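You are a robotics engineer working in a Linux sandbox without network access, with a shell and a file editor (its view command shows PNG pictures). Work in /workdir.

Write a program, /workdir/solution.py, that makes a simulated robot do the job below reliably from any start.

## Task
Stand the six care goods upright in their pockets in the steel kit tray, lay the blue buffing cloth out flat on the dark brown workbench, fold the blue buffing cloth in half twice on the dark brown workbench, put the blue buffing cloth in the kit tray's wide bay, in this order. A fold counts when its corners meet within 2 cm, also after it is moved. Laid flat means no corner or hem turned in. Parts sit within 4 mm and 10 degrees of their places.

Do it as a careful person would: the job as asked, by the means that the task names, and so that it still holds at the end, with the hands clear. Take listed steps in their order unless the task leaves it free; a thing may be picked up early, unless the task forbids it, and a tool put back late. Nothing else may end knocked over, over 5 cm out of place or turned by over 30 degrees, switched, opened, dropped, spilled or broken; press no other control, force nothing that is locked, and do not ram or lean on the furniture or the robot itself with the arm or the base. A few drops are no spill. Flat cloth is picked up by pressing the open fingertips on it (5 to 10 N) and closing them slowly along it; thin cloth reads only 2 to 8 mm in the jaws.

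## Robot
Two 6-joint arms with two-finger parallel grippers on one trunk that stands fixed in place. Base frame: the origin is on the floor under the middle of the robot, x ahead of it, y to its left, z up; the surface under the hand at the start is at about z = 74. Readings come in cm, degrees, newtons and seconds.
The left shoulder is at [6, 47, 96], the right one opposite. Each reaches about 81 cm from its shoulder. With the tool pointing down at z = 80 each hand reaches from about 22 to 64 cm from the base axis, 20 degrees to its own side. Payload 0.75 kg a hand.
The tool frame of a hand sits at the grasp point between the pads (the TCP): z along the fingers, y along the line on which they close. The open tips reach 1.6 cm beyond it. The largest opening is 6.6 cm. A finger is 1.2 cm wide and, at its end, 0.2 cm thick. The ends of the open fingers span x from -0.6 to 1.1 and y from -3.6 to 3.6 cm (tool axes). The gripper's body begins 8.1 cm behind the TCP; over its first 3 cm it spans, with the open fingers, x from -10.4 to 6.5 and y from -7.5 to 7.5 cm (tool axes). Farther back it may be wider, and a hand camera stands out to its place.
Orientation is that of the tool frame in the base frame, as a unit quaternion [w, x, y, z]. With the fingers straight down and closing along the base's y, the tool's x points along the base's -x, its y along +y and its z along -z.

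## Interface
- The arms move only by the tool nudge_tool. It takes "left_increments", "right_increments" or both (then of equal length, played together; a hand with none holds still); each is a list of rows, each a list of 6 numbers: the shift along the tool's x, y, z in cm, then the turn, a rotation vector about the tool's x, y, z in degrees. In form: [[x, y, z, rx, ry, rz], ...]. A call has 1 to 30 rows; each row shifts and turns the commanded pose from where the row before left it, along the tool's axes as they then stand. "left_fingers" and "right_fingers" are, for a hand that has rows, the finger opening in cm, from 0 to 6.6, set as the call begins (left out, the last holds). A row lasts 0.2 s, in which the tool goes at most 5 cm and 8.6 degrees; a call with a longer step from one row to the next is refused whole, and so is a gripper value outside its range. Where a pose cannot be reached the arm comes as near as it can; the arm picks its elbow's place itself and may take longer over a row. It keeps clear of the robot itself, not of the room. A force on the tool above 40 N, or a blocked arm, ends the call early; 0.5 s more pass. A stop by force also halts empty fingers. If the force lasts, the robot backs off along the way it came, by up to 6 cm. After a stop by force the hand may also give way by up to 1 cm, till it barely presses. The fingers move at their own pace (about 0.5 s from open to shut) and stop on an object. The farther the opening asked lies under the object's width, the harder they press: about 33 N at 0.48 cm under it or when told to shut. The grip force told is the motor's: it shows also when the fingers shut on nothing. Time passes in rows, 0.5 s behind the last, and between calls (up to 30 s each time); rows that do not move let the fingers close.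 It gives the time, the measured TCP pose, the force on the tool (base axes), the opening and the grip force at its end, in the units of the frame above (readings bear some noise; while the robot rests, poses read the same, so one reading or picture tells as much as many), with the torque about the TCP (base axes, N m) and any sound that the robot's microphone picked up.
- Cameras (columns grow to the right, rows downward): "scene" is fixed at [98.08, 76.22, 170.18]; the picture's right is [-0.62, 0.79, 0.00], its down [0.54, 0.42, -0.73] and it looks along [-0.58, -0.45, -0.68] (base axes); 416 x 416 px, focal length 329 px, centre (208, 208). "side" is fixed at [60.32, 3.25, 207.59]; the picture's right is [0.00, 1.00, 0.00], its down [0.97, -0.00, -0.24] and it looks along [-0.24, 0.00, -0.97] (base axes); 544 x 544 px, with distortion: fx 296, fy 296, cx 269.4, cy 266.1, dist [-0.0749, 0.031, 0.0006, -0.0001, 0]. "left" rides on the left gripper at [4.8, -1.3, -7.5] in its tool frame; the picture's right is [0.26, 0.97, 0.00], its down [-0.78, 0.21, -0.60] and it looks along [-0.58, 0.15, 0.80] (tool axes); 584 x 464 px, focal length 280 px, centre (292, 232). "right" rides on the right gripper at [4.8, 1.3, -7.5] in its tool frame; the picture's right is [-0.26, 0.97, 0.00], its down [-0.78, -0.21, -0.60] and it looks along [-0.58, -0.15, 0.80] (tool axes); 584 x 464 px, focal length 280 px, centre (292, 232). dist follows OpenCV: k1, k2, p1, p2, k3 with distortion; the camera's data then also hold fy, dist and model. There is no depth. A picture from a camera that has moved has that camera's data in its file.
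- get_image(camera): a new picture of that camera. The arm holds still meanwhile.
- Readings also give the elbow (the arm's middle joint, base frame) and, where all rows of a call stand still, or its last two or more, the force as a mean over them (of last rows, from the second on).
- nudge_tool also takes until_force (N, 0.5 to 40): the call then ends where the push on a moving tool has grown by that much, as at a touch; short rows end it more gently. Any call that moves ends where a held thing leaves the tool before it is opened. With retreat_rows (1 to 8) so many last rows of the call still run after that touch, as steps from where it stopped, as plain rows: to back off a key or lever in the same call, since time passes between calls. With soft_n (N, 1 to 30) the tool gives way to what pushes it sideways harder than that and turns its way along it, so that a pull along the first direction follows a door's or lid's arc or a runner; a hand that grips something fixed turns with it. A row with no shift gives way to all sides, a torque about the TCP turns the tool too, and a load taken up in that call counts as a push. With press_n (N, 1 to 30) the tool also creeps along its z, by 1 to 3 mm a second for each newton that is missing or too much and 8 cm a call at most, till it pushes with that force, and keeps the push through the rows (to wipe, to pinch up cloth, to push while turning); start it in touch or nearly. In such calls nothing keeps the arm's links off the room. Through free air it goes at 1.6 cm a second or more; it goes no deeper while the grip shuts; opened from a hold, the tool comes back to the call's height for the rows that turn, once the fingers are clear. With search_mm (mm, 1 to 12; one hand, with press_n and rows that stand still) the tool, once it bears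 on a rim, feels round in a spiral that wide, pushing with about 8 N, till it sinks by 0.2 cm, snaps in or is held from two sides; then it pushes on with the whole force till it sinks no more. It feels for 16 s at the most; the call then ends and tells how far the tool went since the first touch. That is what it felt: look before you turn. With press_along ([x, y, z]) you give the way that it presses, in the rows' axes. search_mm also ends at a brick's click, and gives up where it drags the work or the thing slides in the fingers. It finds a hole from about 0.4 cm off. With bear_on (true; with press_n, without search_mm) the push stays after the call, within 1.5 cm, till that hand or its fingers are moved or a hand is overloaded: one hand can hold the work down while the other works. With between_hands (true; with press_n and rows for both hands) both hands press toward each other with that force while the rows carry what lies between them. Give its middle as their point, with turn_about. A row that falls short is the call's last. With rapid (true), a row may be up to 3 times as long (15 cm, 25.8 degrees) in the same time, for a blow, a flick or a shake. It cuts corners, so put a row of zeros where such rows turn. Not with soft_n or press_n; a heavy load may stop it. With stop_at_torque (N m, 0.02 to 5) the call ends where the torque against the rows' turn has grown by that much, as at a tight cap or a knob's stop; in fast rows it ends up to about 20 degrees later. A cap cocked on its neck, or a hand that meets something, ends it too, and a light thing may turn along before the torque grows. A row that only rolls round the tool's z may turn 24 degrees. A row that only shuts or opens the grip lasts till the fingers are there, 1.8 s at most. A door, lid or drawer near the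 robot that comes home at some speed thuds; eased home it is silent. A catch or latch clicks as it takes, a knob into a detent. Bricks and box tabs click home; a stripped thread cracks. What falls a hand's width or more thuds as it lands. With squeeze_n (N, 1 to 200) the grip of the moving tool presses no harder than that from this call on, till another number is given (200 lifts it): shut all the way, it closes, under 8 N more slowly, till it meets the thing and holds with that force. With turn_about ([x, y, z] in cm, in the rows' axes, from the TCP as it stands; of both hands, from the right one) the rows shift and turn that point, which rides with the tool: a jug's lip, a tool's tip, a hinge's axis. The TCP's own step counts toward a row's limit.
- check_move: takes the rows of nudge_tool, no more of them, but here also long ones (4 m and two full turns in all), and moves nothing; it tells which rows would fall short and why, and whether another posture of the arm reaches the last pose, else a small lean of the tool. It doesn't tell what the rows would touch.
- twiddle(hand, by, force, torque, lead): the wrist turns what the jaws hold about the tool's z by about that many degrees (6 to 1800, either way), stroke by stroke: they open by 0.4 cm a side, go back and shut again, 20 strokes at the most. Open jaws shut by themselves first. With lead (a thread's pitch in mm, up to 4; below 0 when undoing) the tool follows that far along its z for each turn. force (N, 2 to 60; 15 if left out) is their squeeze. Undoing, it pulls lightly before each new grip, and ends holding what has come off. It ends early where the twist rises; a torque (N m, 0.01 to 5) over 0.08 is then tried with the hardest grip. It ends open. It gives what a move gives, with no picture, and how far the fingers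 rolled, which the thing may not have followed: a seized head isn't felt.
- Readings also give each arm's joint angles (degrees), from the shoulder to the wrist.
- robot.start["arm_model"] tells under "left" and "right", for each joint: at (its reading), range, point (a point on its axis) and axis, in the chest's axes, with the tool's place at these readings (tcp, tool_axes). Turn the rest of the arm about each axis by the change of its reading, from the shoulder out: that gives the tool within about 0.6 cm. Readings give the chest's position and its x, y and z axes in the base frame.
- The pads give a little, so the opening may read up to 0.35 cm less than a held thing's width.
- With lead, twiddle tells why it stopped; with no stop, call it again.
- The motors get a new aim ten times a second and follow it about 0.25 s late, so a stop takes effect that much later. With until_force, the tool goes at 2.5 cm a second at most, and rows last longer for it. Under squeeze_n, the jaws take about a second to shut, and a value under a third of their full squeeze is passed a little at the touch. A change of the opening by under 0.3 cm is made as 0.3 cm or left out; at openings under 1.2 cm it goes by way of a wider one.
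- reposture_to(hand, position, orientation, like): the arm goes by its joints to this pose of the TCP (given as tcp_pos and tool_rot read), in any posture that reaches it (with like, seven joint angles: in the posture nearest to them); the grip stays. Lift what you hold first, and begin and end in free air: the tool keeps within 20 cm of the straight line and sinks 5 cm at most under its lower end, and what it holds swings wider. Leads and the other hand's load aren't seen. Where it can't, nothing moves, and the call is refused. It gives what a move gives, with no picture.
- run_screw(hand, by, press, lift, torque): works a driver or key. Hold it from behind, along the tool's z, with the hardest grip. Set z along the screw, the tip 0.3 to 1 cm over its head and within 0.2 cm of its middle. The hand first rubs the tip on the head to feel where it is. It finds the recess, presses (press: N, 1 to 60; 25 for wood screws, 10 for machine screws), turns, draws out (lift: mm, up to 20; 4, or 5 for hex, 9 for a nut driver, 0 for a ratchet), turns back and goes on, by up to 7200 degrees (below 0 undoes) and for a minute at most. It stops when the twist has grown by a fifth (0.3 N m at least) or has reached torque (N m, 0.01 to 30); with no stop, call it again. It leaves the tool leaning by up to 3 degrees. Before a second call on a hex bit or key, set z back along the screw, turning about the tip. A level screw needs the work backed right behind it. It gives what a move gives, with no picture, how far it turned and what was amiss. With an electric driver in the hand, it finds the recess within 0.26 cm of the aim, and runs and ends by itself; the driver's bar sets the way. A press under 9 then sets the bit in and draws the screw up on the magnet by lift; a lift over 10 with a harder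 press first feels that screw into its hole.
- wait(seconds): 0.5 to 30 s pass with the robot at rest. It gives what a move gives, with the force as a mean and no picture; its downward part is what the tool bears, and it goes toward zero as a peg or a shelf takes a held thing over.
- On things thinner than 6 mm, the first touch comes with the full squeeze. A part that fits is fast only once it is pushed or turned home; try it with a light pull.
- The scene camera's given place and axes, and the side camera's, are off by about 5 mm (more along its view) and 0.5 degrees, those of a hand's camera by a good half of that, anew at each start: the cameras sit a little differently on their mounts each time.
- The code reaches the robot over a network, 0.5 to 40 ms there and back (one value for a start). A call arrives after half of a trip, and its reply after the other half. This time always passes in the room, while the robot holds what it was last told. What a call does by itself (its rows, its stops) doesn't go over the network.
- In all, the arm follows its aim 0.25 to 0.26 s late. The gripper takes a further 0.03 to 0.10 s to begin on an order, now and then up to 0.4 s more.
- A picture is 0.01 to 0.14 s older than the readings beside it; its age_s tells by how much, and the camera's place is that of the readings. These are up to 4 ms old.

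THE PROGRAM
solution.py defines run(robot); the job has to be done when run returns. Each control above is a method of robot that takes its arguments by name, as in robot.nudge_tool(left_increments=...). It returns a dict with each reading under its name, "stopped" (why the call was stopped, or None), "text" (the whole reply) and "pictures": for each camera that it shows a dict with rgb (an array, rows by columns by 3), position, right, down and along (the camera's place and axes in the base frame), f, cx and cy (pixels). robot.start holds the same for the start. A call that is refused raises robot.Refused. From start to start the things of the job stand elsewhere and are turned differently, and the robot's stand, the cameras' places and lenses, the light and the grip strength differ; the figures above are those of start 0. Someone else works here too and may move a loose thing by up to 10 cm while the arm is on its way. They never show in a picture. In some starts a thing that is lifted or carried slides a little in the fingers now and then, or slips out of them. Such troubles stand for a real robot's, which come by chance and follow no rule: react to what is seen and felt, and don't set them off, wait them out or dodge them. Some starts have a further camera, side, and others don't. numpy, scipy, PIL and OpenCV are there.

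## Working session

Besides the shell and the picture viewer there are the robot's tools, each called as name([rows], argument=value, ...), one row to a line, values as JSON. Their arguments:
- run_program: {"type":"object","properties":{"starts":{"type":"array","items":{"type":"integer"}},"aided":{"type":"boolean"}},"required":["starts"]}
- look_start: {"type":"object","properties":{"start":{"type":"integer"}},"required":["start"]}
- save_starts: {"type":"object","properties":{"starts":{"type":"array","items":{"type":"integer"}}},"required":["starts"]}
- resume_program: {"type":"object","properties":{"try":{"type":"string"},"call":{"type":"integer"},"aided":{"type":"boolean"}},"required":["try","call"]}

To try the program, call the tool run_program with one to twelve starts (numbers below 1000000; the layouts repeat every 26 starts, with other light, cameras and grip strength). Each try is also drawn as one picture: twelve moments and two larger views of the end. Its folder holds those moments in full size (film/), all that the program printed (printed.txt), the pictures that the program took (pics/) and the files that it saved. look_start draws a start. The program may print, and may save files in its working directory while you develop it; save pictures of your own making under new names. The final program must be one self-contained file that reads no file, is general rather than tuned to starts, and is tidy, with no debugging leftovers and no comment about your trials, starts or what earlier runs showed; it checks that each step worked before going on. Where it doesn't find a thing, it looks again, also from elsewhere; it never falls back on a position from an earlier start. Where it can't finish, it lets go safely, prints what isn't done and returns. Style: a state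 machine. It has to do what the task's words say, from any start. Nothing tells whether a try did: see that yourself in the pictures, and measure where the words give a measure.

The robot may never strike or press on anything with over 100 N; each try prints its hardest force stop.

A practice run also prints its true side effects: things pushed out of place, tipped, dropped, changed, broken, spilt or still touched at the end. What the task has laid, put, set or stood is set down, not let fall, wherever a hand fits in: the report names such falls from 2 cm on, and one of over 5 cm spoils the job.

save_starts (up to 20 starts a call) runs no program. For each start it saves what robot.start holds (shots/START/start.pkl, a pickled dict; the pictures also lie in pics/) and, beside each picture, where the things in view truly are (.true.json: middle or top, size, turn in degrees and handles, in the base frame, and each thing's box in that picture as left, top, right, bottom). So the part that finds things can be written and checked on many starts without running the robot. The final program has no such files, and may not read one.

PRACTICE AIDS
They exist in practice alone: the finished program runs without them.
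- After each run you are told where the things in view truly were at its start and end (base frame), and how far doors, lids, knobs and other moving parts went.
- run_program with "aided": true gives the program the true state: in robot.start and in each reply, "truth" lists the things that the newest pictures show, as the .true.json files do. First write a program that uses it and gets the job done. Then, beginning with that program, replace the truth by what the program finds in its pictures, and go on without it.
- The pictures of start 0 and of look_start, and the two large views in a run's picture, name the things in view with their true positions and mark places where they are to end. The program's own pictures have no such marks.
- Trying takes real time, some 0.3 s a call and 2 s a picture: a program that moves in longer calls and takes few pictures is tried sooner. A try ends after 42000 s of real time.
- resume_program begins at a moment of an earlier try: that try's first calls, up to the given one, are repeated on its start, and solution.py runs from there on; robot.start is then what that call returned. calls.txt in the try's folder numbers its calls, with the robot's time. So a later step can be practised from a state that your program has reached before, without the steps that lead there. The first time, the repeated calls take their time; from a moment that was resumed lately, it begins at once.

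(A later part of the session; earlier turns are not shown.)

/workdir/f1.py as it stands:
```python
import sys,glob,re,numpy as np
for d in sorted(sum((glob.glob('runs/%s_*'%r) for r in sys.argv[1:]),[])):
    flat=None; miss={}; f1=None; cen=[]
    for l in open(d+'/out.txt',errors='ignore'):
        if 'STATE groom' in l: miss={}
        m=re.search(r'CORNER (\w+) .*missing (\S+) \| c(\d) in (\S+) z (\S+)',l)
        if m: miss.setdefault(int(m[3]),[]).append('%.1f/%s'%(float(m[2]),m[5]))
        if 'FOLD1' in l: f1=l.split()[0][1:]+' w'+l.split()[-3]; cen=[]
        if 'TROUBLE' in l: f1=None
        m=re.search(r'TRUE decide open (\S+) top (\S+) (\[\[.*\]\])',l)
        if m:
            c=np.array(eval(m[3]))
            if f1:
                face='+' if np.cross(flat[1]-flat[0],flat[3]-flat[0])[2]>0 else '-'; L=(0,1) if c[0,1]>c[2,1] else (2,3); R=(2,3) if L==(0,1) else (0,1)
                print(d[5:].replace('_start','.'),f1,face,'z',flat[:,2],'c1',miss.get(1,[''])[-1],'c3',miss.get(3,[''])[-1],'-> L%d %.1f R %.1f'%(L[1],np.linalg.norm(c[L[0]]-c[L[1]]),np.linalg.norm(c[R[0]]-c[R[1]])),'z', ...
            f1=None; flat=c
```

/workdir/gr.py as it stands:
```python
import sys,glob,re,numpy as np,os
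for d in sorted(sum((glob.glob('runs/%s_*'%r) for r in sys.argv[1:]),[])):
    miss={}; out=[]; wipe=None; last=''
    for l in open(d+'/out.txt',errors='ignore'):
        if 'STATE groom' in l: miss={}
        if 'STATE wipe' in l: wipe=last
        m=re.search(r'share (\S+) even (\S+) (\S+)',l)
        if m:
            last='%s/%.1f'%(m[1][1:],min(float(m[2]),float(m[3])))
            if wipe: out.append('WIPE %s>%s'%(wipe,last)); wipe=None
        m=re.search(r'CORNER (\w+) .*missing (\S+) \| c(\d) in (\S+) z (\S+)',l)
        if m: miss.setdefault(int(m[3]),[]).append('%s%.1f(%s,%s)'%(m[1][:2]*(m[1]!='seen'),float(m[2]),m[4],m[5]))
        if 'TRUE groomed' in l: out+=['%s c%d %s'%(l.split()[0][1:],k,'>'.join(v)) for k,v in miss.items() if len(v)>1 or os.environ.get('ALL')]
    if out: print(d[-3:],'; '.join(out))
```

```bash
cd /workdir && for d in runs/219_start*; do grep -h "LAYERS\|FOLD2\|TRUE FINAL" $d/out.txt | sed "s/^/${d##*start} /; s/ [0-9]*s\]//; s/LAYERS //; s/  */ /g" | cut -c1-190; done
```

```text
341 [290 before est [1.3 0. ] 1.3 b-0.05 w01 sl [0.2 0.1] | true [2, 3] end [-0.4 0.8] side [2.2 0.3] z [0.1 0.1] max 2.2 top 75.5
341 [293 before est [0. 0.1] 0.1 b0.00 w11 sl [0.3 0.3] | true [0, 1] end [0.2 1. ] side [0.7 1.4] z [0.2 0.1] max 1.1 top 75.5
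341 [314 laid est [2.2 1.4] 2.6 b0.33 w10 sl [0.2 0.1] | true [0, 1, 2, 3] end [-0.3 1.5 -0.1 0.9] side [0.8 1.9 2.2 0.3] z [0.6 0.8 0.1 0.1] max 2.2 top 76.4
341 [328 patted est [2.3 1. ] 2.5 b-0.15 w10 sl [0.2 0.1] | true [0, 1, 2, 3] end [-0.3 1.9 -0.1 1. ] side [0.8 1.1 2.3 0.3] z [0.5 0.7 0.1 0.1] max 2.4 top 76.3
341 [328 FOLD2 covered [0. 0.] gaps [2.28 1.02]
341 [913 before est [0.3 1.5] 1.5 FLAP b0.07 w10 sl [0.3 0.3] | true [0, 1] end [-0.5 -0. ] side [-0.1 0.9] z [0.1 0.5] max 1.2 top 76.7
341 [920 before est [0. 1.5] 1.5 FLAP b0.10 w10 sl [0.3 0.3] | true [0, 1] end [-0.5 -0. ] side [-0.1 0.9] z [0.1 0.5] max 1.2 top 76.7
341 [927 before est [0.3 1.6] 1.6 FLAP b0.02 w10 sl [0.3 0.3] | true [0, 1] end [-0.5 -0. ] side [-0.1 0.9] z [0.1 0.5] max 1.2 top 76.7
341 [941 before est [0.2 1.2] 1.3 b0.10 w10 sl [0.3 0.3] | true [0, 1] end [-0.4 0.1] side [-0.1 0.6] z [0.1 0.5] max 0.9 top 76.7
341 [943 before est [0.5 0.8] 1.0 b0.00 w00 sl [0.3 0.4] | true [2, 3] end [0.5 1.8] side [-0. 0.9] z [0.7 0.1] max 1.7 top 76.7
341 [966 laid est [1.7 0.7] 1.8 b0.90 w01 sl [0.3 0.3] | true [0, 1, 2, 3] end [-0.3 -0.1 -0.2 2. ] side [0.1 0.8 0.6 1.4] z [0.1 0.3 0.8 1.6] max 3.0 top 76.2
341 [980 patted est [1.6 0.4] 1.6 b0.55 w01 sl [0.3 0.3] | true [0, 1, 2, 3] end [-0.3 -0.1 -0.2 1.5] side [-0.1 0.7 0.4 0.6] z [0.1 0.3 0.7 1.7] max 2.5 top 76.0
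341 [991 patted est [1.6 0.4] 1.6 b0.22 w01 sl [0.3 0.3] | true [0, 1, 2, 3] end [-0.1 -0. -0.1 1.3] side [-0.1 0.7 0.4 0.2] z [0.1 0.3 0.5 1.5] max 2.0 top 76.0
341 [1004 patted est [1.8 0.1] 1.8 b0.40 w01 sl [0.3 0.3] | true [0, 1, 2, 3] end [0. 0.1 0. 1.4] side [-0.2 0.5 0.2 0.1] z [0.1 0.3 0.5 1.5] max 2.0 top 76.0
341 [1004 FOLD2 covered [0. 2.84] gaps [1.77 0.06]
341 [1170 before est [ 0.4 -0.2] 0.4 b0.20 w01 sl [0.3 0.3] | true [2, 3] end [-0.3 0. ] side [ 0.4 -0.2] z [0.1 0.9] max 1.0 top 75.5
341 [1177 before est [ 0.4 -0.1] 0.4 b0.07 w01 sl [0.3 0.3] | true [2, 3] end [-0.3 0. ] side [ 0.3 -0.3] z [0.1 0.9] max 1.0 top 75.5
341 [1179 before est [0.2 0.4] 0.4 b0.00 w11 sl [0.3 0.3] | true [0, 1] end [0.5 0.3] side [-0.7 0.4] z [0.3 0.2] max 1.1 top 75.5
341 [1203 laid est [2.9 3.2] 4.3 FLAP b0.55 w10 sl [0.3 0.4] | true [0, 1, 2, 3] end [-0.1 6. 0.9 1.1] side [ 0.2 7. 0.3 -0.3] z [0.2 0.9 0.1 0.9] max 9.2 top 76.8
341 [1216 patted est [3.4 5.5] 6.5 FLAP b0.73 w10 sl [0.3 0.4] | true [0, 1, 2, 3] end [-0.2 6. 0.9 1. ] side [ 0.3 7.8 0.5 -0.2] z [0.4 0.9 0.1 0.8] max 9.8 top 77.2
341 [1223 patted est [3.3 4.7] 5.7 FLAP b0.65 w10 sl [0.3 0.4] | true [0, 1, 2, 3] end [-0.2 5.6 0.9 1. ] side [ 0.2 7.2 0.4 -0.3] z [0.4 2. 0.1 0.8] max 9.3 top 77.0
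341 [1240 patted est [3.3 3.9] 5.1 FLAP b0.30 w10 sl [0.3 0.4] | true [0, 1, 2, 3] end [-0.3 6.5 0.8 0.8] side [ 0.4 7. 0.6 -0.1] z [0.2 1.1 0.1 0.6] max 9.5 top 76.8
341 [1240 FOLD2 covered [0. 0.08] gaps [3.3 3.94]
341 [1421 before est [0.6 0.2] 0.6 b0.00 w10 sl [0.3 0.4] | true [0, 1] end [-0.3 0.3] side [ 0.1 -0.4] z [0.5 0.5] max 0.8 top 75.4
341 [1423 before est [0.4 0.2] 0.4 b0.00 w00 sl [0.3 0.4] | true [2, 3] end [0.8 2.1] side [-0.7 1.3] z [0.1 0.1] max 2.4 top 75.4
341 [1449 laid est [0.9 1.8] 2.0 FLAP b0.92 w01 sl [0.3 0.3] | true [0, 1, 2, 3] end [ 0.1 0.7 -0.2 1.4] side [ 0.2 -0.3 1. 2.4] z [0.4 0.3 0.9 2. ] max 3.3 top 76.4
341 [1461 patted est [0.9 1.5] 1.8 FLAP b0.55 w01 sl [0.3 0.3] | true [0, 1, 2, 3] end [ 0.4 1. -0. 0.9] side [ 0. -0.4 0.8 1.3] z [0.3 0.2 0.8 1.7] max 2.3 top 76.1
341 [1467 patted est [0.8 1.5] 1.7 FLAP b0.50 w01 sl [0.3 0.3] | true [0, 1, 2, 3] end [ 0.3 0.9 -0.1 0.7] side [ 0.1 -0.4 0.8 1.2] z [0.3 0.2 0.8 1.6] max 2.1 top 76.1
341 [1480 patted est [1. 1.4] 1.7 b0.40 w01 sl [0.3 0.3] | true [0, 1, 2, 3] end [ 0.3 1. -0.1 0.7] side [ 0. -0.5 0.7 1.1] z [0.3 0.2 0.8 1.5] max 2.1 top 76.0
341 [1480 FOLD2 covered [0. 0.] gaps [1. 1.43]
343 [578 before est [-0.3 0.1] 0.3 b-0.10 w10 sl [0.3 0.3] | true [0, 1] end [ 0.2 -0.1] side [1.1 0.9] z [0.1 0.3] max 0.4 top 75.4
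343 [580 before est [ 0.5 -0.3] 0.6 b0.00 w00 sl [0.3 0.3] | true [2, 3] end [-0.3 -0.6] side [0.4 1.2] z [0.5 0.1] max 1.0 top 75.4
343 [603 laid est [0.5 0.6] 0.8 FLAP b0.40 w01 sl [0.3 0.3] | true [0, 1, 2, 3] end [1. 0.5 0. 8.9] side [1.4 1.1 1.7 8.9] z [0.1 0.3 0.5 0.5] max 11.5 top 76.6
343 [616 patted est [0.4 0.1] 0.4 FLAP b0.80 w01 sl [0.3 0.2] | true [0, 1, 2, 3] end [1. 0.6 0. 9. ] side [1. 0.6 1.3 9.5] z [0.1 0.3 0.5 0.7] max 12.3 top 76.6
343 [622 patted est [0.1 2.2] 2.2 b0.02 w01 sl [0.3 0.2] | true [0, 1, 2, 3] end [1.2 0.8 0.2 0.3] side [1.1 0.6 1.3 3.1] z [0.1 0.3 0.5 1.8] max 2.9 top 75.8
343 [622 FOLD2 covered [0.28 0. ] gaps [0.12 2.16]
346 [714 before est [0.9 0.1] 0.9 b-0.05 w01 sl [0.3 0.3] | true [2, 3] end [-0.6 -0.4] side [2.9 0.7] z [0.4 0.1] max 2.2 top 75.6
346 [716 before est [-0.3 0.3] 0.4 b0.00 w11 sl [0.3 0.3] | true [0, 1] end [1.1 1. ] side [1.2 1.6] z [0.9 0.1] max 0.9 top 75.6
346 [741 laid est [0.5 1.5] 1.5 b-0.12 w10 sl [0.2 0.3] | true [0, 1, 2, 3] end [-0.5 -0.5 -0.5 -0.3] side [1.2 1.7 3.3 1. ] z [0.2 0.7 0.4 0.1] max 2.3 top 76.3
346 [757 patted est [0.7 0.6] 0.9 b-0.05 w10 sl [0.2 0.3] | true [0, 1, 2, 3] end [-0.3 -0. -0.3 -0.1] side [0.7 1. 2.9 0.6] z [0.2 0.5 0.3 0.1] max 2.3 top 76.0
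346 [757 FOLD2 covered [0.49 0.23] gaps [0.69 0.65]
346 [792 TRUE FINAL x [-7. -7.5 -4.4 -6.7] y [10.5 9.8 9.9 10.3] z [0.2 0.6 0.1 0.1] top 77.1 max 3.0
346 [794 laid est [0.5 0.4] 0.6 b-0.10 w10 sl [0.3 0.3] | true [0, 1, 2, 3] end [-0.1 0.7 0.2 0.1] side [0.5 0.2 3.2 0.8] z [0.6 1. 0.5 0.5] max 3.0 top 77.1
346 [810 patted est [0.8 0.5] 0.9 b0.00 w10 sl [0.2 0.3] | true [0, 1, 2, 3] end [0.1 0.7 0.2 0.3] side [0.4 0. 2.9 0.6] z [0.6 0.9 0.5 0.5] max 2.9 top 76.2
347 [766 before est [-0.2 0.2] 0.3 b-0.05 w10 sl [0.2 0.1] | true [0, 1] end [ 0.1 -0. ] side [1.2 0.6] z [0.1 0.5] max 0.7 top 75.5
347 [769 before est [ 0.2 -0. ] 0.2 b0.00 w00 sl [0.3 0.3] | true [2, 3] end [ 0.2 -0.1] side [0.2 1.1] z [0.9 0.3] max 1.0 top 75.5
347 [791 laid est [1.5 0.5] 1.5 b0.05 w01 sl [0.1 0.1] | true [0, 1, 2, 3] end [1.6 1.6 0.6 1.2] side [1.8 1.1 0.6 1.2] z [0.1 0.1 0.1 0.5] max 1.5 top 76.4
347 [806 patted est [ 1.5 -0.1] 1.5 b0.05 w01 sl [0.1 0.1] | true [0, 1, 2, 3] end [1.6 1.6 0.7 1.4] side [1.7 0.9 0.4 0.5] z [0.1 0.2 0.1 0.4] max 1.6 top 76.2
347 [806 FOLD2 covered [0. 0.4] gaps [ 1.55 -0.06]
347 [844 TRUE FINAL x [1. 6.2 7.8 8. ] y [ 5.6 9.2 10.6 9.7] z [0.1 0.1 0.1 0.2] top 76.8 max 8.4
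347 [846 laid est [2.1 0.5] 2.2 b-0.05 w01 sl [0.3 0.3] | true [0, 1, 2, 3] end [4.6 1.4 0.1 1. ] side [7.5 2. 0.3 0.2] z [0.5 0.5 0.5 0.6] max 8.4 top 76.8
347 [863 patted est [1.5 0.6] 1.6 FLAP b-0.02 w01 sl [0.3 0.4] | true [0, 1, 2, 3] end [ 5.5 1.4 -0. 0.9] side [7.7 1.4 0.5 0.3] z [0.5 0.5 0.5 0.5] max 9.1 top 76.7
347 [871 patted est [ 4.7 -1.1] 4.9 b1.73 w01 sl [0.3 0.3] | true [0, 1, 2, 3] end [ 2.8 0.3 -0.3 0.9] side [ 6.6 0.1 -1.1 -1. ] z [0.5 0.5 0.5 1. ] max 8.3 top 78.0
350 [344 before est [ 0.3 -0.1] 0.3 b-0.05 w10 sl [0.2 0.1] | true [0, 1] end [0.1 0.3] side [0.6 0.1] z [0.1 0.4] max 0.7 top 75.5
350 [347 before est [0.2 0.2] 0.3 b0.00 w00 sl [0.3 0.4] | true [2, 3] end [-0.2 0. ] side [0.2 1. ] z [0.6 0.5] max 0.8 top 75.5
350 [371 laid est [1.2 1.1] 1.7 FLAP b0.30 w01 sl [0.2 0.1] | true [0, 1, 2, 3] end [ 0.3 0.5 -0. 0.8] side [0.6 0.1 0.7 1.8] z [0.1 0.4 0.4 0.6] max 1.8 top 75.7
350 [386 patted est [1.2 1. ] 1.6 b0.10 w01 sl [0.2 0.1] | true [0, 1, 2, 3] end [ 0.2 0.4 -0.1 0.8] side [0.6 0.1 0.6 1.5] z [0.1 0.4 0.4 0.6] max 1.4 top 75.7
350 [386 FOLD2 covered [0. 0.] gaps [1.2 1.03]
350 [449 TRUE FINAL x [-6.4 -6.8 -6.7 -6.6] y [-8.8 -9.3 -9.7 -8.8] z [0.1 0.2 0.3 0.6] top 76.0 max 1.0
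350 [452 laid est [1.2 0.7] 1.4 b-0.05 w01 sl [0.3 0.3] | true [0, 1, 2, 3] end [0.9 0.4 0. 0.9] side [0.6 0.2 0.3 0.4] z [0.5 0.6 0.7 1. ] max 1.0 top 76.0
350 [470 patted est [1. 0.8] 1.2 b-0.10 w01 sl [0.3 0.3] | true [0, 1, 2, 3] end [ 0.7 0.2 -0.1 0.5] side [0.8 0.4 0.5 0.6] z [0.5 0.6 0.7 1. ] max 0.9 top 76.0
350 [817 before est [0.6 0. ] 0.6 b0.00 w01 sl [0.2 0.1] | true [2, 3] end [0.1 0.2] side [0.7 0.3] z [0.1 0.1] max 0.4 top 75.7
350 [820 before est [-0.4 -0. ] 0.4 b0.00 w11 sl [0.3 0.3] | true [0, 1] end [-0.1 -0. ] side [-0. 1.] z [0.6 0.4] max 1.0 top 75.7
350 [844 laid est [0.5 1.5] 1.5 FLAP b1.10 w10 sl [0.2 0.1] | true [0, 1, 2, 3] end [-0. 0.9 0.4 0.5] side [0.5 2.4 0.7 0.3] z [1. 1.2 0.1 0.1] max 2.4 top 76.4
350 [859 patted est [0.8 1. ] 1.3 b-0.05 w10 sl [0.2 0.1] | true [0, 1, 2, 3] end [-0. 1. 0.5 0.5] side [0.5 1. 0.7 0.1] z [0.5 0.7 0.1 0.1] max 1.2 top 76.1
350 [859 FOLD2 covered [0.17 0. ] gaps [0.81 0.98]
350 [890 TRUE FINAL x [-6.5 -6.3 -8.4 -3.1] y [-10. -9.4 -1. -8.1] z [0.1 0.9 0.1 0.1] top 77.0 max 9.2
350 [893 laid est [1.2 0.8] 1.4 FLAP b-0.12 w10 sl [0.3 0.3] | true [0, 1, 2, 3] end [0.2 0.7 9.3 1.7] side [ 0.4 0.7 -0.6 3.9] z [0.5 1.3 0.5 0.5] max 9.2 top 77.0
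350 [909 patted est [1. 0.8] 1.3 b-0.05 w10 sl [0.3 0.3] | true [0, 1, 2, 3] end [0.1 0.6 9.1 2. ] side [ 0.6 0.9 -1.2 4.5] z [0.5 0.7 0.5 0.5] max 9.2 top 76.8
356 [252 before est [0.2 0.2] 0.3 b-0.17 w10 sl [0.2 0.1] | true [0, 1] end [0.1 0.1] side [ 0.2 -0.2] z [0.1 0.4] max 0.5 top 75.6
356 [255 before est [0.6 0.4] 0.7 b0.00 w00 sl [0.4 0.2] | true [2, 3] end [-0.2 -0.3] side [-0.3 0.3] z [0.1 0.1] max 0.6 top 75.6
356 [279 laid est [1.7 1.4] 2.2 b0.12 w01 sl [0.2 0.1] | true [0, 1, 2, 3] end [0.2 0.1 0.1 1. ] side [ 0.1 -0.3 -0.2 1.3] z [0.1 0.6 0.8 1.3] max 1.9 top 75.8
356 [295 patted est [1.6 0.9] 1.8 b-0.05 w01 sl [0.2 0.1] | true [0, 1, 2, 3] end [0.2 0.1 0.1 1. ] side [ 0.1 -0.3 -0.2 0.5] z [0.1 0.6 0.8 1.2] max 1.5 top 75.8
356 [295 FOLD2 covered [0. 0.07] gaps [1.55 0.93]
356 [330 TRUE FINAL x [6.5 6.7 6.6 6.5] y [10.4 10.9 10.9 9.8] z [0.1 0.3 1.2 1.8] top 76.9 max 1.9
356 [332 laid est [1.6 2.3] 2.8 FLAP b-0.12 w01 sl [0.3 0.3] | true [0, 1, 2, 3] end [ 0.4 -0.1 -0.1 1. ] side [0.8 0.6 0.7 0.9] z [0.5 0.7 1.6 2.2] max 1.9 top 76.9
356 [344 patted est [1.7 1.2] 2.1 b-0.08 w01 sl [0.3 0.3] | true [0, 1, 2, 3] end [0.5 0.2 0.1 1.1] side [0.6 0.4 0.5 0.5] z [0.5 0.8 1. 1.5] max 1.2 top 75.9
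356 [545 before est [0.5 0. ] 0.5 b-0.03 w10 sl [0.3 0.4] | true [0, 1] end [-0.4 0.2] side [2. 0.4] z [0.1 0.2] max 1.8 top 75.5
356 [547 before est [0.3 0.3] 0.5 b0.00 w00 sl [0.2 0.2] | true [2, 3] end [-0.2 0.1] side [0.6 1. ] z [0.5 0.1] max 0.6 top 75.5
356 [571 laid est [1.8 1.8] 2.5 FLAP b0.17 w01 sl [0.3 0.4] | true [0, 1, 2, 3] end [-0.3 0.2 -0.3 0.9] side [2.5 0.6 1.9 2.3] z [0.1 0.2 0.7 1.1] max 2.0 top 76.5
356 [587 patted est [2. 1.3] 2.4 b0.15 w01 sl [0.3 0.4] | true [0, 1, 2, 3] end [-0.2 0.3 -0.2 1. ] side [2.5 0.6 1.8 1.9] z [0.1 0.2 0.7 0.9] max 2.0 top 76.2
356 [587 FOLD2 covered [0. 0.03] gaps [1.95 1.33]
356 [814 before est [1.3 0.4] 1.4 FLAP b-0.10 w01 sl [0.3 0.4] | true [2, 3] end [-0.3 0.3] side [0.9 0.5] z [0.1 0.6] max 0.9 top 75.6
356 [822 before est [1.3 0.5] 1.4 FLAP b-0.07 w01 sl [0.3 0.4] | true [2, 3] end [-0.3 0.3] side [0.9 0.6] z [0.1 0.6] max 0.8 top 75.6
356 [830 before est [ 1. -0.2] 1.0 b-0.03 w01 sl [0.2 0.2] | true [2, 3] end [-0. 0.3] side [1.3 0.2] z [0.1 0.4] max 1.2 top 75.6
356 [839 before est [0.8 0.4] 0.9 b-0.07 w01 sl [0.3 0.3] | true [2, 3] end [-0.2 0.1] side [1.6 0.5] z [0.1 0.4] max 1.2 top 75.6
356 [841 before est [-0.3 -0.1] 0.3 b0.00 w11 sl [0.3 0.4] | true [0, 1] end [-0.2 -0.2] side [-0. 0.5] z [0.1 0.1] max 0.5 top 75.6
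356 [864 laid est [1.2 1.3] 1.7 FLAP b-0.13 w10 sl [0.3 0.4] | true [0, 1, 2, 3] end [-0.3 0.5 0. 0.4] side [0.5 1.6 1.7 0.4] z [0.9 1.5 0.1 0.6] max 1.6 top 76.4
356 [879 patted est [1. 0.8] 1.3 FLAP b-0.08 w10 sl [0.3 0.4] | true [0, 1, 2, 3] end [-0.3 0.7 0.1 0.5] side [0.6 1.3 1.7 0.4] z [0.6 1.3 0.1 0.4] max 1.5 top 76.3
356 [887 patted est [0.9 0.5] 1.0 FLAP b-0.02 w10 sl [0.3 0.4] | true [0, 1, 2, 3] end [-0.3 0.6 0. 0.5] side [0.6 1.3 1.7 0.4] z [0.6 1.2 0.1 0.4] max 1.3 top 76.3
356 [904 patted est [1. 0.6] 1.2 FLAP b-0.07 w10 sl [0.3 0.4] | true [0, 1, 2, 3] end [-0.4 0.7 0.1 0.4] side [0.6 1.1 1.7 0.4] z [0.5 1.3 0.1 0.3] max 1.4 top 76.4
356 [904 FOLD2 covered [0. 0.] gaps [1.05 0.58]
359 [856 before est [1.2 0.1] 1.2 b-0.12 w01 sl [0.3 0.4] | true [2, 3] end [-0. 0.4] side [1.1 0.1] z [0.4 0.1] max 1.1 top 75.6
359 [858 before est [-0.4 -0.1] 0.4 b0.00 w11 sl [0.4 0.3] | true [0, 1] end [-0.3 -0.5] side [-0. 0.6] z [0.9 0.3] max 0.9 top 75.6
359 [896 before est [ 1.2 -0.1] 1.3 b-0.10 w01 sl [0.3 0.2] | true [2, 3] end [-0. 0.4] side [1. 0.1] z [0.4 0.2] max 1.1 top 75.6
359 [898 before est [-0.1 -0.2] 0.2 b0.00 w11 sl [0.3 0.4] | true [0, 1] end [-0.1 -0. ] side [ 0. -0.] z [0.8 0.1] max 0.7 top 75.6
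359 [921 laid est [1.5 1.8] 2.4 FLAP b0.10 w10 sl [0.3 0.2] | true [0, 1, 2, 3] end [-0.5 0.2 0.4 0.8] side [1.3 1.3 1.3 0.2] z [0.4 1. 0.3 0.1] max 1.7 top 76.8
359 [938 patted est [1.2 1.3] 1.8 b-0.12 w10 sl [0.3 0.2] | true [0, 1, 2, 3] end [-0.2 0.5 0.4 0.9] side [1. 1.1 1.2 0.1] z [0.4 1.1 0.3 0.1] max 1.5 top 76.7
359 [938 FOLD2 covered [0. 0.] gaps [1.24 1.33]
359 [969 TRUE FINAL x [-5.7 -6.2 -5.6 -7. ] y [9.6 9.1 8.5 8.6] z [0.4 1. 0.1 0.1] top 76.9 max 1.7
359 [971 laid est [0.9 1.8] 2.0 b0.08 w10 sl [0.3 0.2] | true [0, 1, 2, 3] end [-0.5 0. 0.5 0.7] side [1.2 0.8 1.5 0.1] z [0.8 1.4 0.5 0.5] max 1.7 top 76.9
359 [987 patted est [0.9 1.1] 1.4 b-0.10 w10 sl [0.3 0.2] | true [0, 1, 2, 3] end [0.1 0.6 1. 1.2] side [ 0.9 0.8 1.3 -0.1] z [0.7 1.5 0.5 0.5] max 1.6 top 76.3
359 [1296 before est [0.1 0.1] 0.1 b0.17 w10 sl [0.2 0.1] | true [0, 1] end [-0.3 -0.2] side [-0.2 -0.1] z [0.2 0.6] max 0.4 top 75.5
359 [1302 before est [0.1 0.3] 0.3 b0.05 w10 sl [0.2 0.1] | true [0, 1] end [-0.3 -0.3] side [-0.1 -0.1] z [0.1 0.2] max 0.1 top 75.5
359 [1305 before est [0.2 0.1] 0.2 b0.00 w00 sl [0.4 0.2] | true [2, 3] end [-0.1 -0.1] side [-0.2 0.7] z [0.8 0.1] max 1.1 top 75.5
359 [1328 laid est [1. 1.3] 1.7 b0.35 w01 sl [0.2 0.1] | true [0, 1, 2, 3] end [-0.1 -0.3 -0.4 0.7] side [ 0. -0.2 -0.1 1.3] z [0.1 0.2 0.6 1.8] max 2.4 top 76.3
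359 [1344 patted est [0.9 1.1] 1.4 b0.70 w01 sl [0.2 0.2] | true [0, 1, 2, 3] end [-0.1 -0.2 -0.4 0.8] side [-0.1 -0.3 -0.1 1.4] z [0.1 0.2 0.7 2. ] max 2.7 top 76.1
359 [1353 patted est [0.7 0.7] 1.0 b0.30 w01 sl [0.1 0.1] | true [0, 1, 2, 3] end [-0.2 -0.3 -0.5 0.5] side [-0. -0.2 -0.1 0.7] z [0.1 0.2 0.6 1.8] max 2.0 top 75.8
359 [1366 patted est [0.6 0.9] 1.1 b0.40 w01 sl [0.1 0.2] | true [0, 1, 2, 3] end [-0.2 -0.3 -0.5 0.4] side [ 0.1 -0.1 0.1 1. ] z [0.1 0.2 0.6 1.7] max 2.0 top 75.8
359 [1366 FOLD2 covered [0.2 0. ] gaps [0.61 0.92]
361 [1188 before est [0.4 0.1] 0.4 b0.00 w10 sl [0.3 0.4] | true [0, 1] end [-0.3 0.2] side [0.9 0.3] z [0.1 1.1] max 1.3 top 75.7
361 [1190 before est [0.2 0.1] 0.2 b0.00 w00 sl [0.3 0.3] | true [2, 3] end [-0.7 -0.6] side [0.7 1.6] z [0.3 0.1] max 0.9 top 75.7
361 [1218 laid est [0.9 2.3] 2.5 b0.80 w01 sl [0.3 0.4] | true [0, 1, 2, 3] end [-0.3 0.1 -0.1 0.7] side [1.3 0.8 1.6 3.1] z [0.1 0.9 1.8 2.2] max 2.9 top 76.2
361 [1232 patted est [1.3 1.9] 2.3 b0.60 w01 sl [0.3 0.3] | true [0, 1, 2, 3] end [-0.1 0.4 -0.1 0.8] side [1.2 0.5 1.4 2.6] z [0.1 0.9 1.3 2. ] max 2.5 top 76.3
361 [1242 patted est [1.3 1.9] 2.3 b0.27 w01 sl [0.3 0.3] | true [0, 1, 2, 3] end [ 0. 0.5 -0.1 0.7] side [1.2 0.5 1.3 2.4] z [0.1 0.9 1. 1.8] max 2.2 top 76.1
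361 [1256 patted est [1.4 1.5] 2.1 b0.45 w01 sl [0.3 0.3] | true [0, 1, 2, 3] end [ 0. 0.6 -0.1 0.8] side [1.1 0.5 1.3 2.3] z [0.1 0.9 1.1 1.9] max 2.3 top 76.0
361 [1256 FOLD2 covered [0. 0.8] gaps [1.42 1.53]
```

```bash
cd /workdir && python3 gr.py 219 | cut -c1-1500; python3 f1.py 219 | sed 's/  */ /g'
```

```text
341 249 c3 0.3(-0.1,0.2)>cr0.5(-0.2,0.1); 249 c1 0.3(-0.2,0.1)>cr0.4(-0.0,0.1); 648 c1 0.4(2.9,0.3)>cr0.7(2.8,0.4); 648 c2 3.6(4.9,0.1)>cr2.8(4.8,0.1); 648 c3 1.3(2.8,0.1)>cr1.4(2.9,0.1); 763 c1 0.9(1.7,0.1)>cr0.9(1.8,0.4); 763 c3 1.4(1.8,1.2)>cr1.3(1.8,1.0); WIPE .94/0.5>.97/0.8; 864 c3 1.2(2.3,1.0)>cr1.2(2.2,1.0); 864 c1 0.9(2.2,0.5)>cr0.7(2.2,0.3); 1128 c3 0.6(0.9,0.6)>cr0.8(0.7,0.8); 1128 c1 0.9(0.7,0.1)>cr1.0(0.8,0.2); 1378 c1 0.2(0.8,0.1)>cr0.3(1.0,0.1); 1378 c3 0.9(1.0,1.0)>cr0.9(0.8,0.8)
343 244 c0 1.7(0.5,0.3)>cr2.1(0.6,0.3); 244 c1 0.5(-0.1,0.1)>cr0.2(-0.3,0.1); 244 c3 0.7(-0.3,0.3)>cr0.5(-0.5,0.3); 448 c3 1.3(2.1,0.1)>cr1.2(2.2,0.1); 448 c1 0.5(2.2,0.2)>cr0.3(1.7,0.3); 524 c3 1.1(1.1,1.2)>cr0.8(0.4,0.9); 524 c1 0.7(0.4,0.2)>cr0.5(0.2,0.1); 926 c1 1.5(0.9,0.4)>cr1.2(0.8,0.3); 926 c3 0.1(0.8,0.5)>cr0.3(0.5,0.2); 1247 c1 0.8(1.6,0.1)>cr0.7(1.3,0.1); 1247 c3 3.0(1.3,1.7)>cr4.8(1.2,1.6)
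346 244 c1 0.5(-0.1,0.3)>cr0.5(-0.2,0.3); 244 c3 0.8(-0.2,1.0)>cr0.7(-0.2,0.9); WIPE .95/-0.5>.91/-0.5; 544 c1 0.6(0.3,0.1)>cr0.6(0.1,0.1); 544 c3 0.6(0.1,0.1)>cr0.4(-0.0,0.1); 660 c1 0.6(-0.5,0.1)>cr0.4(-0.5,0.1); 660 c3 0.3(-0.5,0.1)>cr0.3(-0.4,0.1)
347 WIPE .90/-0.3>.86/-0.4; WIPE .93/-0.6>.93/0.2; 718 c3 0.9(0.2,0.1)>cr0.9(0.4,0.1); 718 c1 0.6(0.4,0.2)>cr0.5(0.3,0.1); 1113 c1 2.6(1.7,1.2)>cr1.4(0.8,1.3); 1113 c3 0.3(0.8,0.2)>cr0.3(0.8,0.1); 1252 c1 1.3(1.5,0.1)>cr0.8(1.3,0.1); 1252 c3 0.6(1.3,0.4)>cr0.5(1.5,0.2); 1363 c1 0.9(1.2,0.1)>cr1.0(1.1,0.1); 1363 c3 0.6(1.1,0.8)>cr0.2(0.6,0.7)
350 193 c3 2.4(2.1,0.2)>cr2.4(1.7,0.2); 193 c1 0.5(1.7,0.1)>cr0.5(1.5,0.1); 300 c3 0.5(0.3,0.1)>cr0.1(0.3,0.1); 300 c1 0.4(0.3,0.1)>cr0.4(0.1,0.1); 770 c1 0.7(2.1,0.4)>cr0.8(2.4,0.1); 770 c3 1.1(2.4,0.1)>cr1.2(2.0,0.1); WIPE .89/0.0>.89/0.1; 1161 c3 1.6(2.4,1.5)>cr1.1(0.9,1.4); 1161 c1 1.6(0.9,0.1)>cr1.7(0.7,0.1); WIPE .91/-0.3>.95/0.8
353 678 c1 0.5(4.4,0.3)>cr0.3(4.2,0.2); 678 c0 1.6(-0.4,0.7)>cr1.7(-0.0,0.4); 678 c3 3.0(4.2,0.6)>cr-3.1(4.1,0.0); WIPE .95/-0.4>.89/-0.5; 950 c1 0.5(2.4,0.1)>cr0.4(2.5,0.1); 950 c3 1.8(2.5,-1.3)>cr1.5(2.2,-1.6); 1030 c1 1.4(3.1,0.7)>cr2.0(3.0,1.4); 1030 c3 2.1(3.0,2.2)>cr2.1(2.8,2.2); WIPE .93/-0.6>.90/-0.5; WIPE .94/0.5>.88/0.3; 1399 c3 2.9(4.3,1.9)>cr1.8(2.6,1.8); 1399 c2 1.9(1.8,0.1)>cr0.3(-0.8,0.1); 1399 c1 0.7(2.6,0.1)>cr1.0(2.9,0.1)
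356 206 c1 0.4(1.2,0.2)>cr0.4(0.7,0.3); 206 c2 1.3(1.8,0.1)>cr0.3(1.0,0.1); 206 c3 0.6(0.6,0.3)>cr0.3(0.8,0.2); 502 c3 0.4(0.1,0.1)>cr0.3(0.2,0.2); 502 c1 0.6(0.2,0.1)>cr0.4(0.0,0.3); 756 c1 1.1(1.8,1.2)>cr0.6(1.1,0.7); 756 c3 0.8(1.1,0.4)>cr0.4(0.7,0.4); WIPE .89/0.3>.94/0.8; 1249 c1 1.0(4.6,0.1)>cr0.8(4.6,0.1); 1249 c3 2.0(4.6,2.2)>cr0.4(1.8,0.8)
359 328 c1 2.0(2.7,0.1)>cr2.3(2.8,0.1); 328 c3 0.8(2.8,0.9)>cr0.5(2.2,0.9); 436 c1 1.5(0.9,0.5)>cr0.6(0.4,0.1); 436 c3 0.7(0.4,0.1)>cr0.3(0.0,0.1); 557 c1 1.1(3.2,0.1)>cr0.9(2.6,0.1); 557 c3 1.7(2.6,0.1)>cr1.4(2.1,0.2); 685 c1 1.3(1.2,0.6)>cr0.7(0.4,0.4); 685 c0 1.1(0.3,0.1)>cr0.7(0.1,0.5); 685 c3 0.2(0.4,0.1)>cr0.4(0.3,0.2); 802 c1 0.5(0.3,0.4)>cr0.6(0.4,0.5); 802 c3 0.6(0.4,0.1)>cr0.5(0.1,0.2); WIPE .94/0.2>.92/0.4; 1248 c3 1.2(0.9,1.5)>cr1.1(0.5,1.4); 1248 c1 -0.7(0.5,0.6)>cr-2.0(0.8,0.6)
361 235 c3 0.6(4.5,0.7)>cr0.8(4.1,0.8); 235 c0 2.2(3.4,0.1)>cr2.2(3.4,0.1); 235 c1 2.8(4.1,0.1)>cr2.5(3.6,0.1); 351 c3 0.6(2.9,0.1)>cr0.4(2.7,0.1); 351 c1 1.6(2.7,0.8)>cr1.7(2.7,0.8); 351 c0 1.9(0.8,2.0)>cr1.1(0.2,1.0); 480 c3 0.6(2.3,0.4)>cr0.4(2.5,0.3); 480 c0 3.2(2.4,0.1)>cr1.9(1.1,0.1); 480 c1 1.4(2.5,0.1)>cr1.6(2.7,0.1); 591 c3 1.3(2.7,0.1)>cr0.7(2.4,0.1); 591 c1 1.8(2.4,1.6)>cr1.7(1.9,1.7); 709 c3 1.3(1.9,0.1)>cr1.5(1.6,0.4); 709 c1 1.5(1.6,0.1)>cr0.6(0.7,0.1); 829 c3 1.4(1.5,0.1)>cr1.3(1.1,0.1); 829 c1 0.8(1.1,1.1)>cr1.0(1.6,0.1); WIPE .96/0.3>.98/0.8; 1144 c3 1.4(1.8,1.4)>cr1.2(1.0,1.5); 1144 c1 0.8(1.0,0.9)>cr0.6(0.6,0.5); 1396 c1 1.5(1.8,1.1)>cr0.5(0.9,0.4); 1396 c3 1.6(0.9,1.8)>cr1.6(0.9,1.5)
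219.341 256 w-1 - z [0.1 0.1 0.1 0.1] c1 0.4/0.1 c3 0.5/0.1 -> L3 2.2 R 1.1 z [0.2 0.1 0.1 0.1] top 75.5
219.341 875 w1 + z [0.1 0.3 0. 1. ] c1 0.7/0.3 c3 1.2/1.0 -> L1 1.2 R 1.7 z [0.1 0.5 0.7 0.1] top 76.7
219.341 1135 w1 + z [0.2 0.2 0.1 0.8] c1 1.0/0.2 c3 0.8/0.8 -> L3 1.0 R 1.1 z [0.3 0.2 0.1 0.9] top 75.5
219.341 1385 w1 + z [0.2 0.1 0.1 0.8] c1 0.3/0.1 c3 0.9/0.8 -> L1 0.8 R 2.4 z [0.5 0.5 0.1 0.1] top 75.4
219.343 531 w1 + z [ 0.3 0.1 -2.2 0.9] c1 0.5/0.1 c3 0.8/0.9 -> L1 0.4 R 1.0 z [0.1 0.3 0.5 0.1] top 75.4
219.343 933 w-1 - z [0.7 0.3 0.1 0.2] c1 1.2/0.3 c3 0.3/0.2 -> L3 1.2 R 1.7 z [1.3 0.1 0.2 1. ] top 76.5
219.346 251 w-1 - z [0.1 0.2 0.1 0.9] c1 0.5/0.3 c3 0.7/0.9 -> L3 2.9 R 0.8 z [0.5 0.1 0.3 0.9] top 75.5
219.346 551 w1 + z [0.3 0.1 0.4 0.1] c1 0.6/0.1 c3 0.4/0.1 -> L3 2.3 R 0.7 z [0.7 0.2 0.1 0.1] top 75.9
219.346 669 w1 + z [0.4 0.1 0.1 0.1] c1 0.4/0.1 c3 0.3/0.1 -> L3 2.2 R 0.9 z [0.9 0.1 0.4 0.1] top 75.6
219.347 725 w-1 - z [0.1 0.1 0.6 0.1] c1 0.5/0.1 c3 0.9/0.1 -> L1 0.7 R 1.0 z [0.1 0.5 0.9 0.3] top 75.5
219.347 1259 w1 + z [0.2 0.1 0.1 0.2] c1 0.8/0.1 c3 0.5/0.2 -> L3 1.6 R 1.6 z [0.8 0.9 0.3 0.4] top 76.7
219.347 1370 w1 + z [0.2 0.1 0.1 0.7] c1 1.0/0.1 c3 0.2/0.7 -> L3 1.8 R 0.9 z [0.8 1. 0.6 1.1] top 76.9
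219.350 307 w-1 - z [0.1 0.1 0.3 0.1] c1 0.4/0.1 c3 0.1/0.1 -> L1 0.7 R 0.8 z [0.1 0.4 0.6 0.5] top 75.5
219.350 778 w-1 - z [0.1 0.1 0.1 0.1] c1 0.8/0.1 c3 1.2/0.1 -> L3 0.4 R 1.0 z [0.6 0.4 0.1 0.1] top 75.7
219.356 213 w-1 - z [0.1 0.3 0.1 0.2] c1 0.4/0.3 c3 0.3/0.2 -> L1 0.5 R 0.6 z [0.1 0.4 0.1 0.1] top 75.6
219.356 511 w1 + z [0.1 0.3 0.3 0.2] c1 0.4/0.3 c3 0.3/0.2 -> L1 1.8 R 0.6 z [0.1 0.2 0.5 0.1] top 75.5
219.356 763 w1 + z [0.1 0.7 0.1 0.4] c1 0.6/0.7 c3 0.4/0.4 -> L3 0.9 R 0.5 z [0.1 0.1 0.1 0.6] top 75.6
219.356 1256 w-1 - z [0.4 0.1 0.7 0.8] c1 0.8/0.1 c3 0.4/0.8 -> L1 2.4 R 3.6 z [0.1 0.1 0.2 0.1] top 76.5
219.359 445 w-1 - z [0.3 0.1 0.7 0.1] c1 0.6/0.1 c3 0.3/0.1 -> L3 0.9 R 0.5 z [0.7 0.5 0.1 0.1] top 76.2
219.359 694 w1 + z [0.5 0.4 0.1 0.2] c1 0.7/0.4 c3 0.4/0.2 -> L3 3.1 R 0.5 z [0.3 0.1 0.1 0.6] top 75.7
219.359 809 w1 + z [0.1 0.6 0.1 0.2] c1 0.6/0.5 c3 0.5/0.2 -> L3 1.1 R 0.9 z [0.9 0.3 0.4 0.1] top 75.6
219.359 1257 w-1 - z [0.1 0.6 0.5 1.4] c1 -2.0/0.6 c3 1.1/1.4 -> L1 0.4 R 1.1 z [0.2 0.6 0.8 0.1] top 75.5
219.361 1151 w1 + z [0.8 0.5 0.1 1.5] c1 0.6/0.5 c3 1.2/1.5 -> L1 1.3 R 0.9 z [0.1 1.1 0.3 0.1] top 75.7
```

```bash
cd /workdir && head -32 runs/219_start353/out.txt | cut -c1-200; grep -n "def calibrate_left" -B3 -A75 src/j_job.py
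```

```text
[0 0s] STATE wake 0
[2 2s] STATE find_tray 1
[6 10s] STATE calibrate_left 7
[23 52s] TROUBLE calibrate_left the tray is not where it was seen
[23 52s] STATE back_off 39
[23 52s] STATE find_tray 39
[26 56s] STATE calibrate_left 43
[40 87s] TROUBLE calibrate_left the tray is not where it was seen
[40 87s] STATE back_off 67
[40 87s] STATE find_tray 67
[52 116s] STATE calibrate_left 89
[66 147s] TROUBLE calibrate_left the tray is not where it was seen
[66 147s] STATE back_off 113
[66 147s] STATE find_tray 113
[69 153s] STATE calibrate_left 118
[83 183s] TROUBLE calibrate_left the tray is not where it was seen
[83 183s] STATE back_off 141
[83 183s] STATE find_tray 141
[86 190s] STATE calibrate_left 147
[100 221s] TROUBLE calibrate_left the tray is not where it was seen
[100 221s] STATE back_off 171
[100 221s] STATE find_tray 171
[112 250s] STATE calibrate_left 192
[126 280s] TROUBLE calibrate_left the tray is not where it was seen
[126 280s] STATE back_off 215
[126 280s] STATE find_tray 215
[129 286s] STATE calibrate_left 220
[143 317s] TROUBLE calibrate_left the tray is not where it was seen
[143 317s] STATE back_off 242
[143 317s] STATE find_tray 242
[146 324s] STATE calibrate_left 247
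[160 354s] TROUBLE calibrate_left the tray is not where it was seen
77-        self.calibration = Calibration(self.body.arms, self.guess_tray())
78-        return self.calibrate_left
79-
80:    def calibrate_left(self):
81-        """Learn the left arm's faults from how it sees the tray from several sides."""
82-        arm, calibration = self.left, self.calibration
83-        self.blank = self.body.look(arm)
84-        views, options, good = [self.blank], calibration.viewpoints(arm, self.blank), 0
85-        while good < 5:
86-            if not options or len(views) > good + 3:
87-                raise Trouble("the tray is not where it was seen")
88-            q, _ = options.pop(int(np.argmax([calibration.gain(arm, *option) for option in options])))
89-            self.body.travel(arm, q, fingers=OPEN)
90-            views.append(self.body.look(arm))
91-            align_view(views[-1], calibration.tray)
92-            share, information = fit_view(views[-1], calibration.tray)
93-            good += share > 0.7 and calibration.add(arm, views[-1], information)
94-        arm.mount = fit_mount(arm, views)
95-        self.world = World(calibration.tray)
96-        return self.survey
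97-
98-    def calibrate_right(self):
99-        """Learn the right arm's faults from the bench's mottle, as the left hand's camera charted it."""
100-        arm = self.right
101-        self.body.park(self.left)
102-        views, good = self.visit(arm, RIGHT_POSES), 0
103-        for view in views:
104-            view.pose = arm.camera_at(view.q)[0]
105-            matches, information = fit_to_bench(view, self.grain)
106-            good += matches >= 12 and self.calibration.add(arm, view, information, of_tray=False)
107-        if good < 3:
108-            raise Trouble("the right hand's camera does not know the bench again")
109-        arm.mount = fit_mount(arm, views)
110-        self.body.park(arm)
111-        return self.choose
112-
113-    def locate_tray(self):
114-        """Look at the whole tray with the empty left hand, and find it anew if it has been moved. Returns the view."""
115-        arm, world = self.left, self.world
116-        self.body.park(self.right)
117-        for tries in range(4):
118-            places = list(itertools.islice(arm.viewpoints(world.tray.apply([STRIP / 2, 0, FOAM]), (28, 33, 38), 87), 8))
119-            if not places:
120-                break
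121-            self.body.travel(arm, places[tries * 3 % len(places)], fingers=OPEN)
122-            view = self.body.look(arm)
123-            world.tray_touched()
124-            if world.track_tray(view):
125-                return view
126-            world.move_tray(search_tray(view, world.tray.p[:2] - 34, world.tray.p[:2] + 34)[1])
127-            world.tray_touched(3)
128-            if world.track_tray(view):
129-                return view
130-            world.move_tray(self.guess_tray())
131-        raise Trouble("the tray is not found")
132-
133-    # the goods
134-
135-    def seated(self, view, pocket):
136-        """How well a view shows a good standing in its pocket, from 0 to 1."""
137-        thing = self.world.in_pocket(pocket)
138-        miss = thing.pose.twist_to(thing.fit(view, np.eye(3), (0.2, 0.2, 0.4, 2, 2, 2), 0.5).pose)
139-        P('  seated', pocket, '%.2f %.2f' % (thing.score, thing.sharpness), miss)
140-        return thing.score * (norm(miss[:2]) < 0.7 and miss[2] < 0.6 and norm(miss[3:5]) < 9)
141-
142-    def occupant(self, views, pocket):
143-        """The good that the views show at a pocket: seated in it, or loose and caught on its edge; or None."""
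144-        world, thing = self.world, self.world.in_pocket(pocket, True)
145-        views = [world.unblocked(view, thing) for view in views]
146-        views = [view for view in views if view.shows(view.project(thing.points[thing.points[:, 2] > FOAM])).mean() > 0.5][:3]
147-        scores = [self.seated(view, pocket) for view in views]
148-        if views and min(scores) < 0.8:
149-            for view in views:
150-                tilted = caught(thing, view)
151-                rivals = [tilted.at(tilted.pose).fit(other, np.eye(3), (0.2, 0.2, 0.4, 2, 2, 2), 0.5).score for other in views]
152-                P('  caught', np.round(rivals, 2), thing.pose.twist_to(tilted.pose))
153-                if tilted.pose.R[2, 2] < 0.985 and np.mean(rivals) > max(np.mean(scores) + 0.1, 0.6):
154-                    return Thing(thing.kind, tilted.pose)
155-        known = any(other.pocket == pocket and other.checked for other in world.things)
```

```bash
cd /workdir && grep -A16 "^\[301 \|^\[375 " runs/219_start357/out.txt | grep -v "shape\|views\|STATE\|VERD" | cut -c1-220 | head -40; grep -c "does not get hold" runs/219_start357/out.txt; grep "pinched left" runs/219_start357/out.txt | awk '{printf "%s ",$5}'; echo;  grep "pinched right" runs/219_start357/out.txt | awk '{printf "%s ",$5}'; echo; grep "pressed left" runs/219_start357/out.txt | awk '{printf "%s ",$NF}'; echo; grep -B8 -A3 "^\[482 .*REFUSED" runs/219_start350/out.txt | cut -c1-200
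```

```text
[301 553s] TRUE decide open 0.6 top 75.7 [[55.2, -34.6, 0.3], [39.7, -16.5, 1.2], [53.2, 15.2, 0.1], [32.2, -5.7, 0.4]] gaps [13.2 23.8 29.6 34.5 36.9 49.8] level 49.8
[301 553s]   share 0.60 even -0.10 0.14
[301 553s] SPREAD area 0.60 [(2.5, array([ 57., -34.]), array([34., -6.])), (5.3, array([34., -6.]), array([54., 15.]))]
[301 553s]  plan [33.6  -5.88] [ 56.6 -34. ] [(array([36.85, -3.88]), -51, 7.0), (array([ 56.35, -29.75]), 39, 10.0)] lay [40.  -2.5] -6 -1 hang 26.0 cost 1.0 hem
[303 556s]   offset [ 0.11 -0.15] misfit 0.7 cloth 22
[305 559s]   pressed right lean 10.0 [-0.2  0.1  0.2] F 8.9
[306 560s]   aside [ 0.25 -0.19] 0.14
[307 562s]   pinched right 0.21 [0.03 0.02]
[309 568s]   offset [-0.06 -0.3 ] misfit 0.6 cloth 35
[314 573s]   pressed left lean 7.0 [1.2 0.2 0. ] F 1.3
[315 575s]   aside [1.47 0.22] -0.2
[316 576s]   pinched left 0.0 [2.54 1.28]
[321 580s]   pressed left lean 7.0 [ 1.2  0.2 -0.1] F 0.4
[322 582s]   aside [1.43 0.18] -0.17
[323 583s]   pinched left 0.0 [2.55 1.14]
[323 583s] TROUBLE spread the left hand does not get hold of the cloth
[336 602s] TRUE decide open 0.59 top 76.1 [[53.4, -33.7, 0.1], [39.7, -16.6, 1.2], [53.3, 14.8, 0.1], [32.3, -6.1, 0.4]] gaps [12.9 21.9 29.6 34.2 34.7 48.5] level 48.5
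--
[375 656s] TRUE decide open 0.58 top 77.3 [[52.3, -30.5, 0.2], [39.9, -17.2, 1.2], [53.4, 14.2, 0.1], [32.4, -6.4, 0.4]] gaps [13.2 18.2 29.4 31.3 34.2 44.7] level 44.7
[375 656s]   share 0.59 even -0.18 0.08
[375 656s] SPREAD area 0.59 [(3.1, array([34., -7.]), array([ 58., -30.])), (4.7, array([34., -7.]), array([ 61., -27.])), (4.8, array([ 55., -30.]), array([34., -7.]))]
[375 656s]  plan [33.6  -6.68] [ 57.98 -30.4 ] [(array([36.85, -4.68]), -44, 9.0), (array([ 55.73, -27.4 ]), 46, 0.0)] lay [40.  -2.5] -6 -1 hang 26.0 cost 1.0 hem
[377 660s]   offset [-0.07  0.03] misfit 2.0 cloth 33
[380 663s]   pressed right lean 0.0 [-0.2 -0.   0.1] F 9.4
[381 664s]   aside [ 0.31 -0.47] 0.14
[382 666s]   pinched right 0.54 [0.03 0.08]
[385 673s]   offset [-0.02 -0.88] misfit 0.6 cloth 33
[391 679s]   pressed left lean 11.0 [ 1.5 -0.1  0.6] F 0.3
[392 680s]   aside [1.56 0.45] 0.2
[393 681s]   pinched left 0.0 [2.67 1.21]
[397 685s]   pressed left lean 11.0 [1.4 0.1 0.1] F 0.9
[398 686s]   aside [1.5  0.52] -0.12
[399 688s]   pinched left 0.0 [2.53 1.13]
[399 688s] TROUBLE spread the left hand does not get hold of the cloth
[410 710s] TRUE decide open 0.58 top 77.0 [[50.8, -29.9, 0.9], [40.3, -17.9, 1.2], [53.3, 13.8, 0.1], [32.6, -7.2, 0.4]] gaps [13.2 15.9 29.1 29.5 34.3 43.8] level 43.8
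26
0.36 0.33 0.39 0.27 0.0 0.15 0.0 0.0 0.18 0.0 0.0 0.0 0.0 0.0 0.0 0.0 0.0 0.0 0.0 0.0 0.0 0.0 0.0 0.0 0.0 0.0 0.0 0.0 0.0 0.0 0.0 0.0 0.0 0.0 0.0 0.0 0.0 0.0 0.0 0.0 0.0 0.0 0.0 0.0 0.0 0.0 0.0 0.0 0.0 0.0 0.0 0.0 0.0 0.0 0.0 0.0 0.0 0.0 0.0 
0.21 0.27 0.27 0.18 0.3 0.21 0.21 0.54 0.45 0.24 0.42 0.39 0.27 0.36 0.24 0.0 0.24 0.27 0.27 0.45 0.39 0.36 0.39 0.33 0.39 0.0 0.21 0.33 0.18 0.21 0.21 0.3 0.3 
3.0 8.8 2.8 10.3 0.4 2.2 0.8 0.9 0.8 1.3 0.4 0.3 0.3 0.3 0.9 -0.2 0.5 -0.7 2.5 0.7 1.7 0.5 1.3 1.6 0.7 0.3 0.9 1.2 0.7 0.4 0.5 0.9 0.4 1.2 0.7 0.6 0.7 1.2 1.0 0.5 0.7 1.3 0.3 1.0 0.6 0.4 0.7 0.8 0.6 0.4 1.0 1.2 0.0 1.3 1.3 0.8 1.0 0.7 0.7 
[474 904s] TRUE decide open 0.27 top 76.0 [[44.6, 62.6, 0.5], [45.0, 63.1, 0.6], [44.9, 63.4, 0.7], [44.8, 62.8, 1.0]] gaps [0.3 0.5 0.6 0.6 0.7 0.9] level 0.9
[474 904s]   views 2
[474 904s] VERDICT pull
[474 904s] STATE pull 1516
[474 904s] PULL [45.31 63.2 ] left 8
[476 908s]   offset [0.58 1.74] misfit 3.3 cloth 46
[481 914s]   pressed left lean 10.0 [ 0.3 -0.1  0.5] F 20.6
[482 915s]   aside [0.65 0.75] 0.52
[482 915s] REFUSED nudge_tool row 1 steps farther than a row can; nothing moved
[484 916s]   pinched left 0.03 [-0.02 -0.07]
[486 918s]   pressed left lean 10.0 [0.1 0.1 0.7] F 23.8
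[487 920s]   aside [0.69 0.96] 0.76
```

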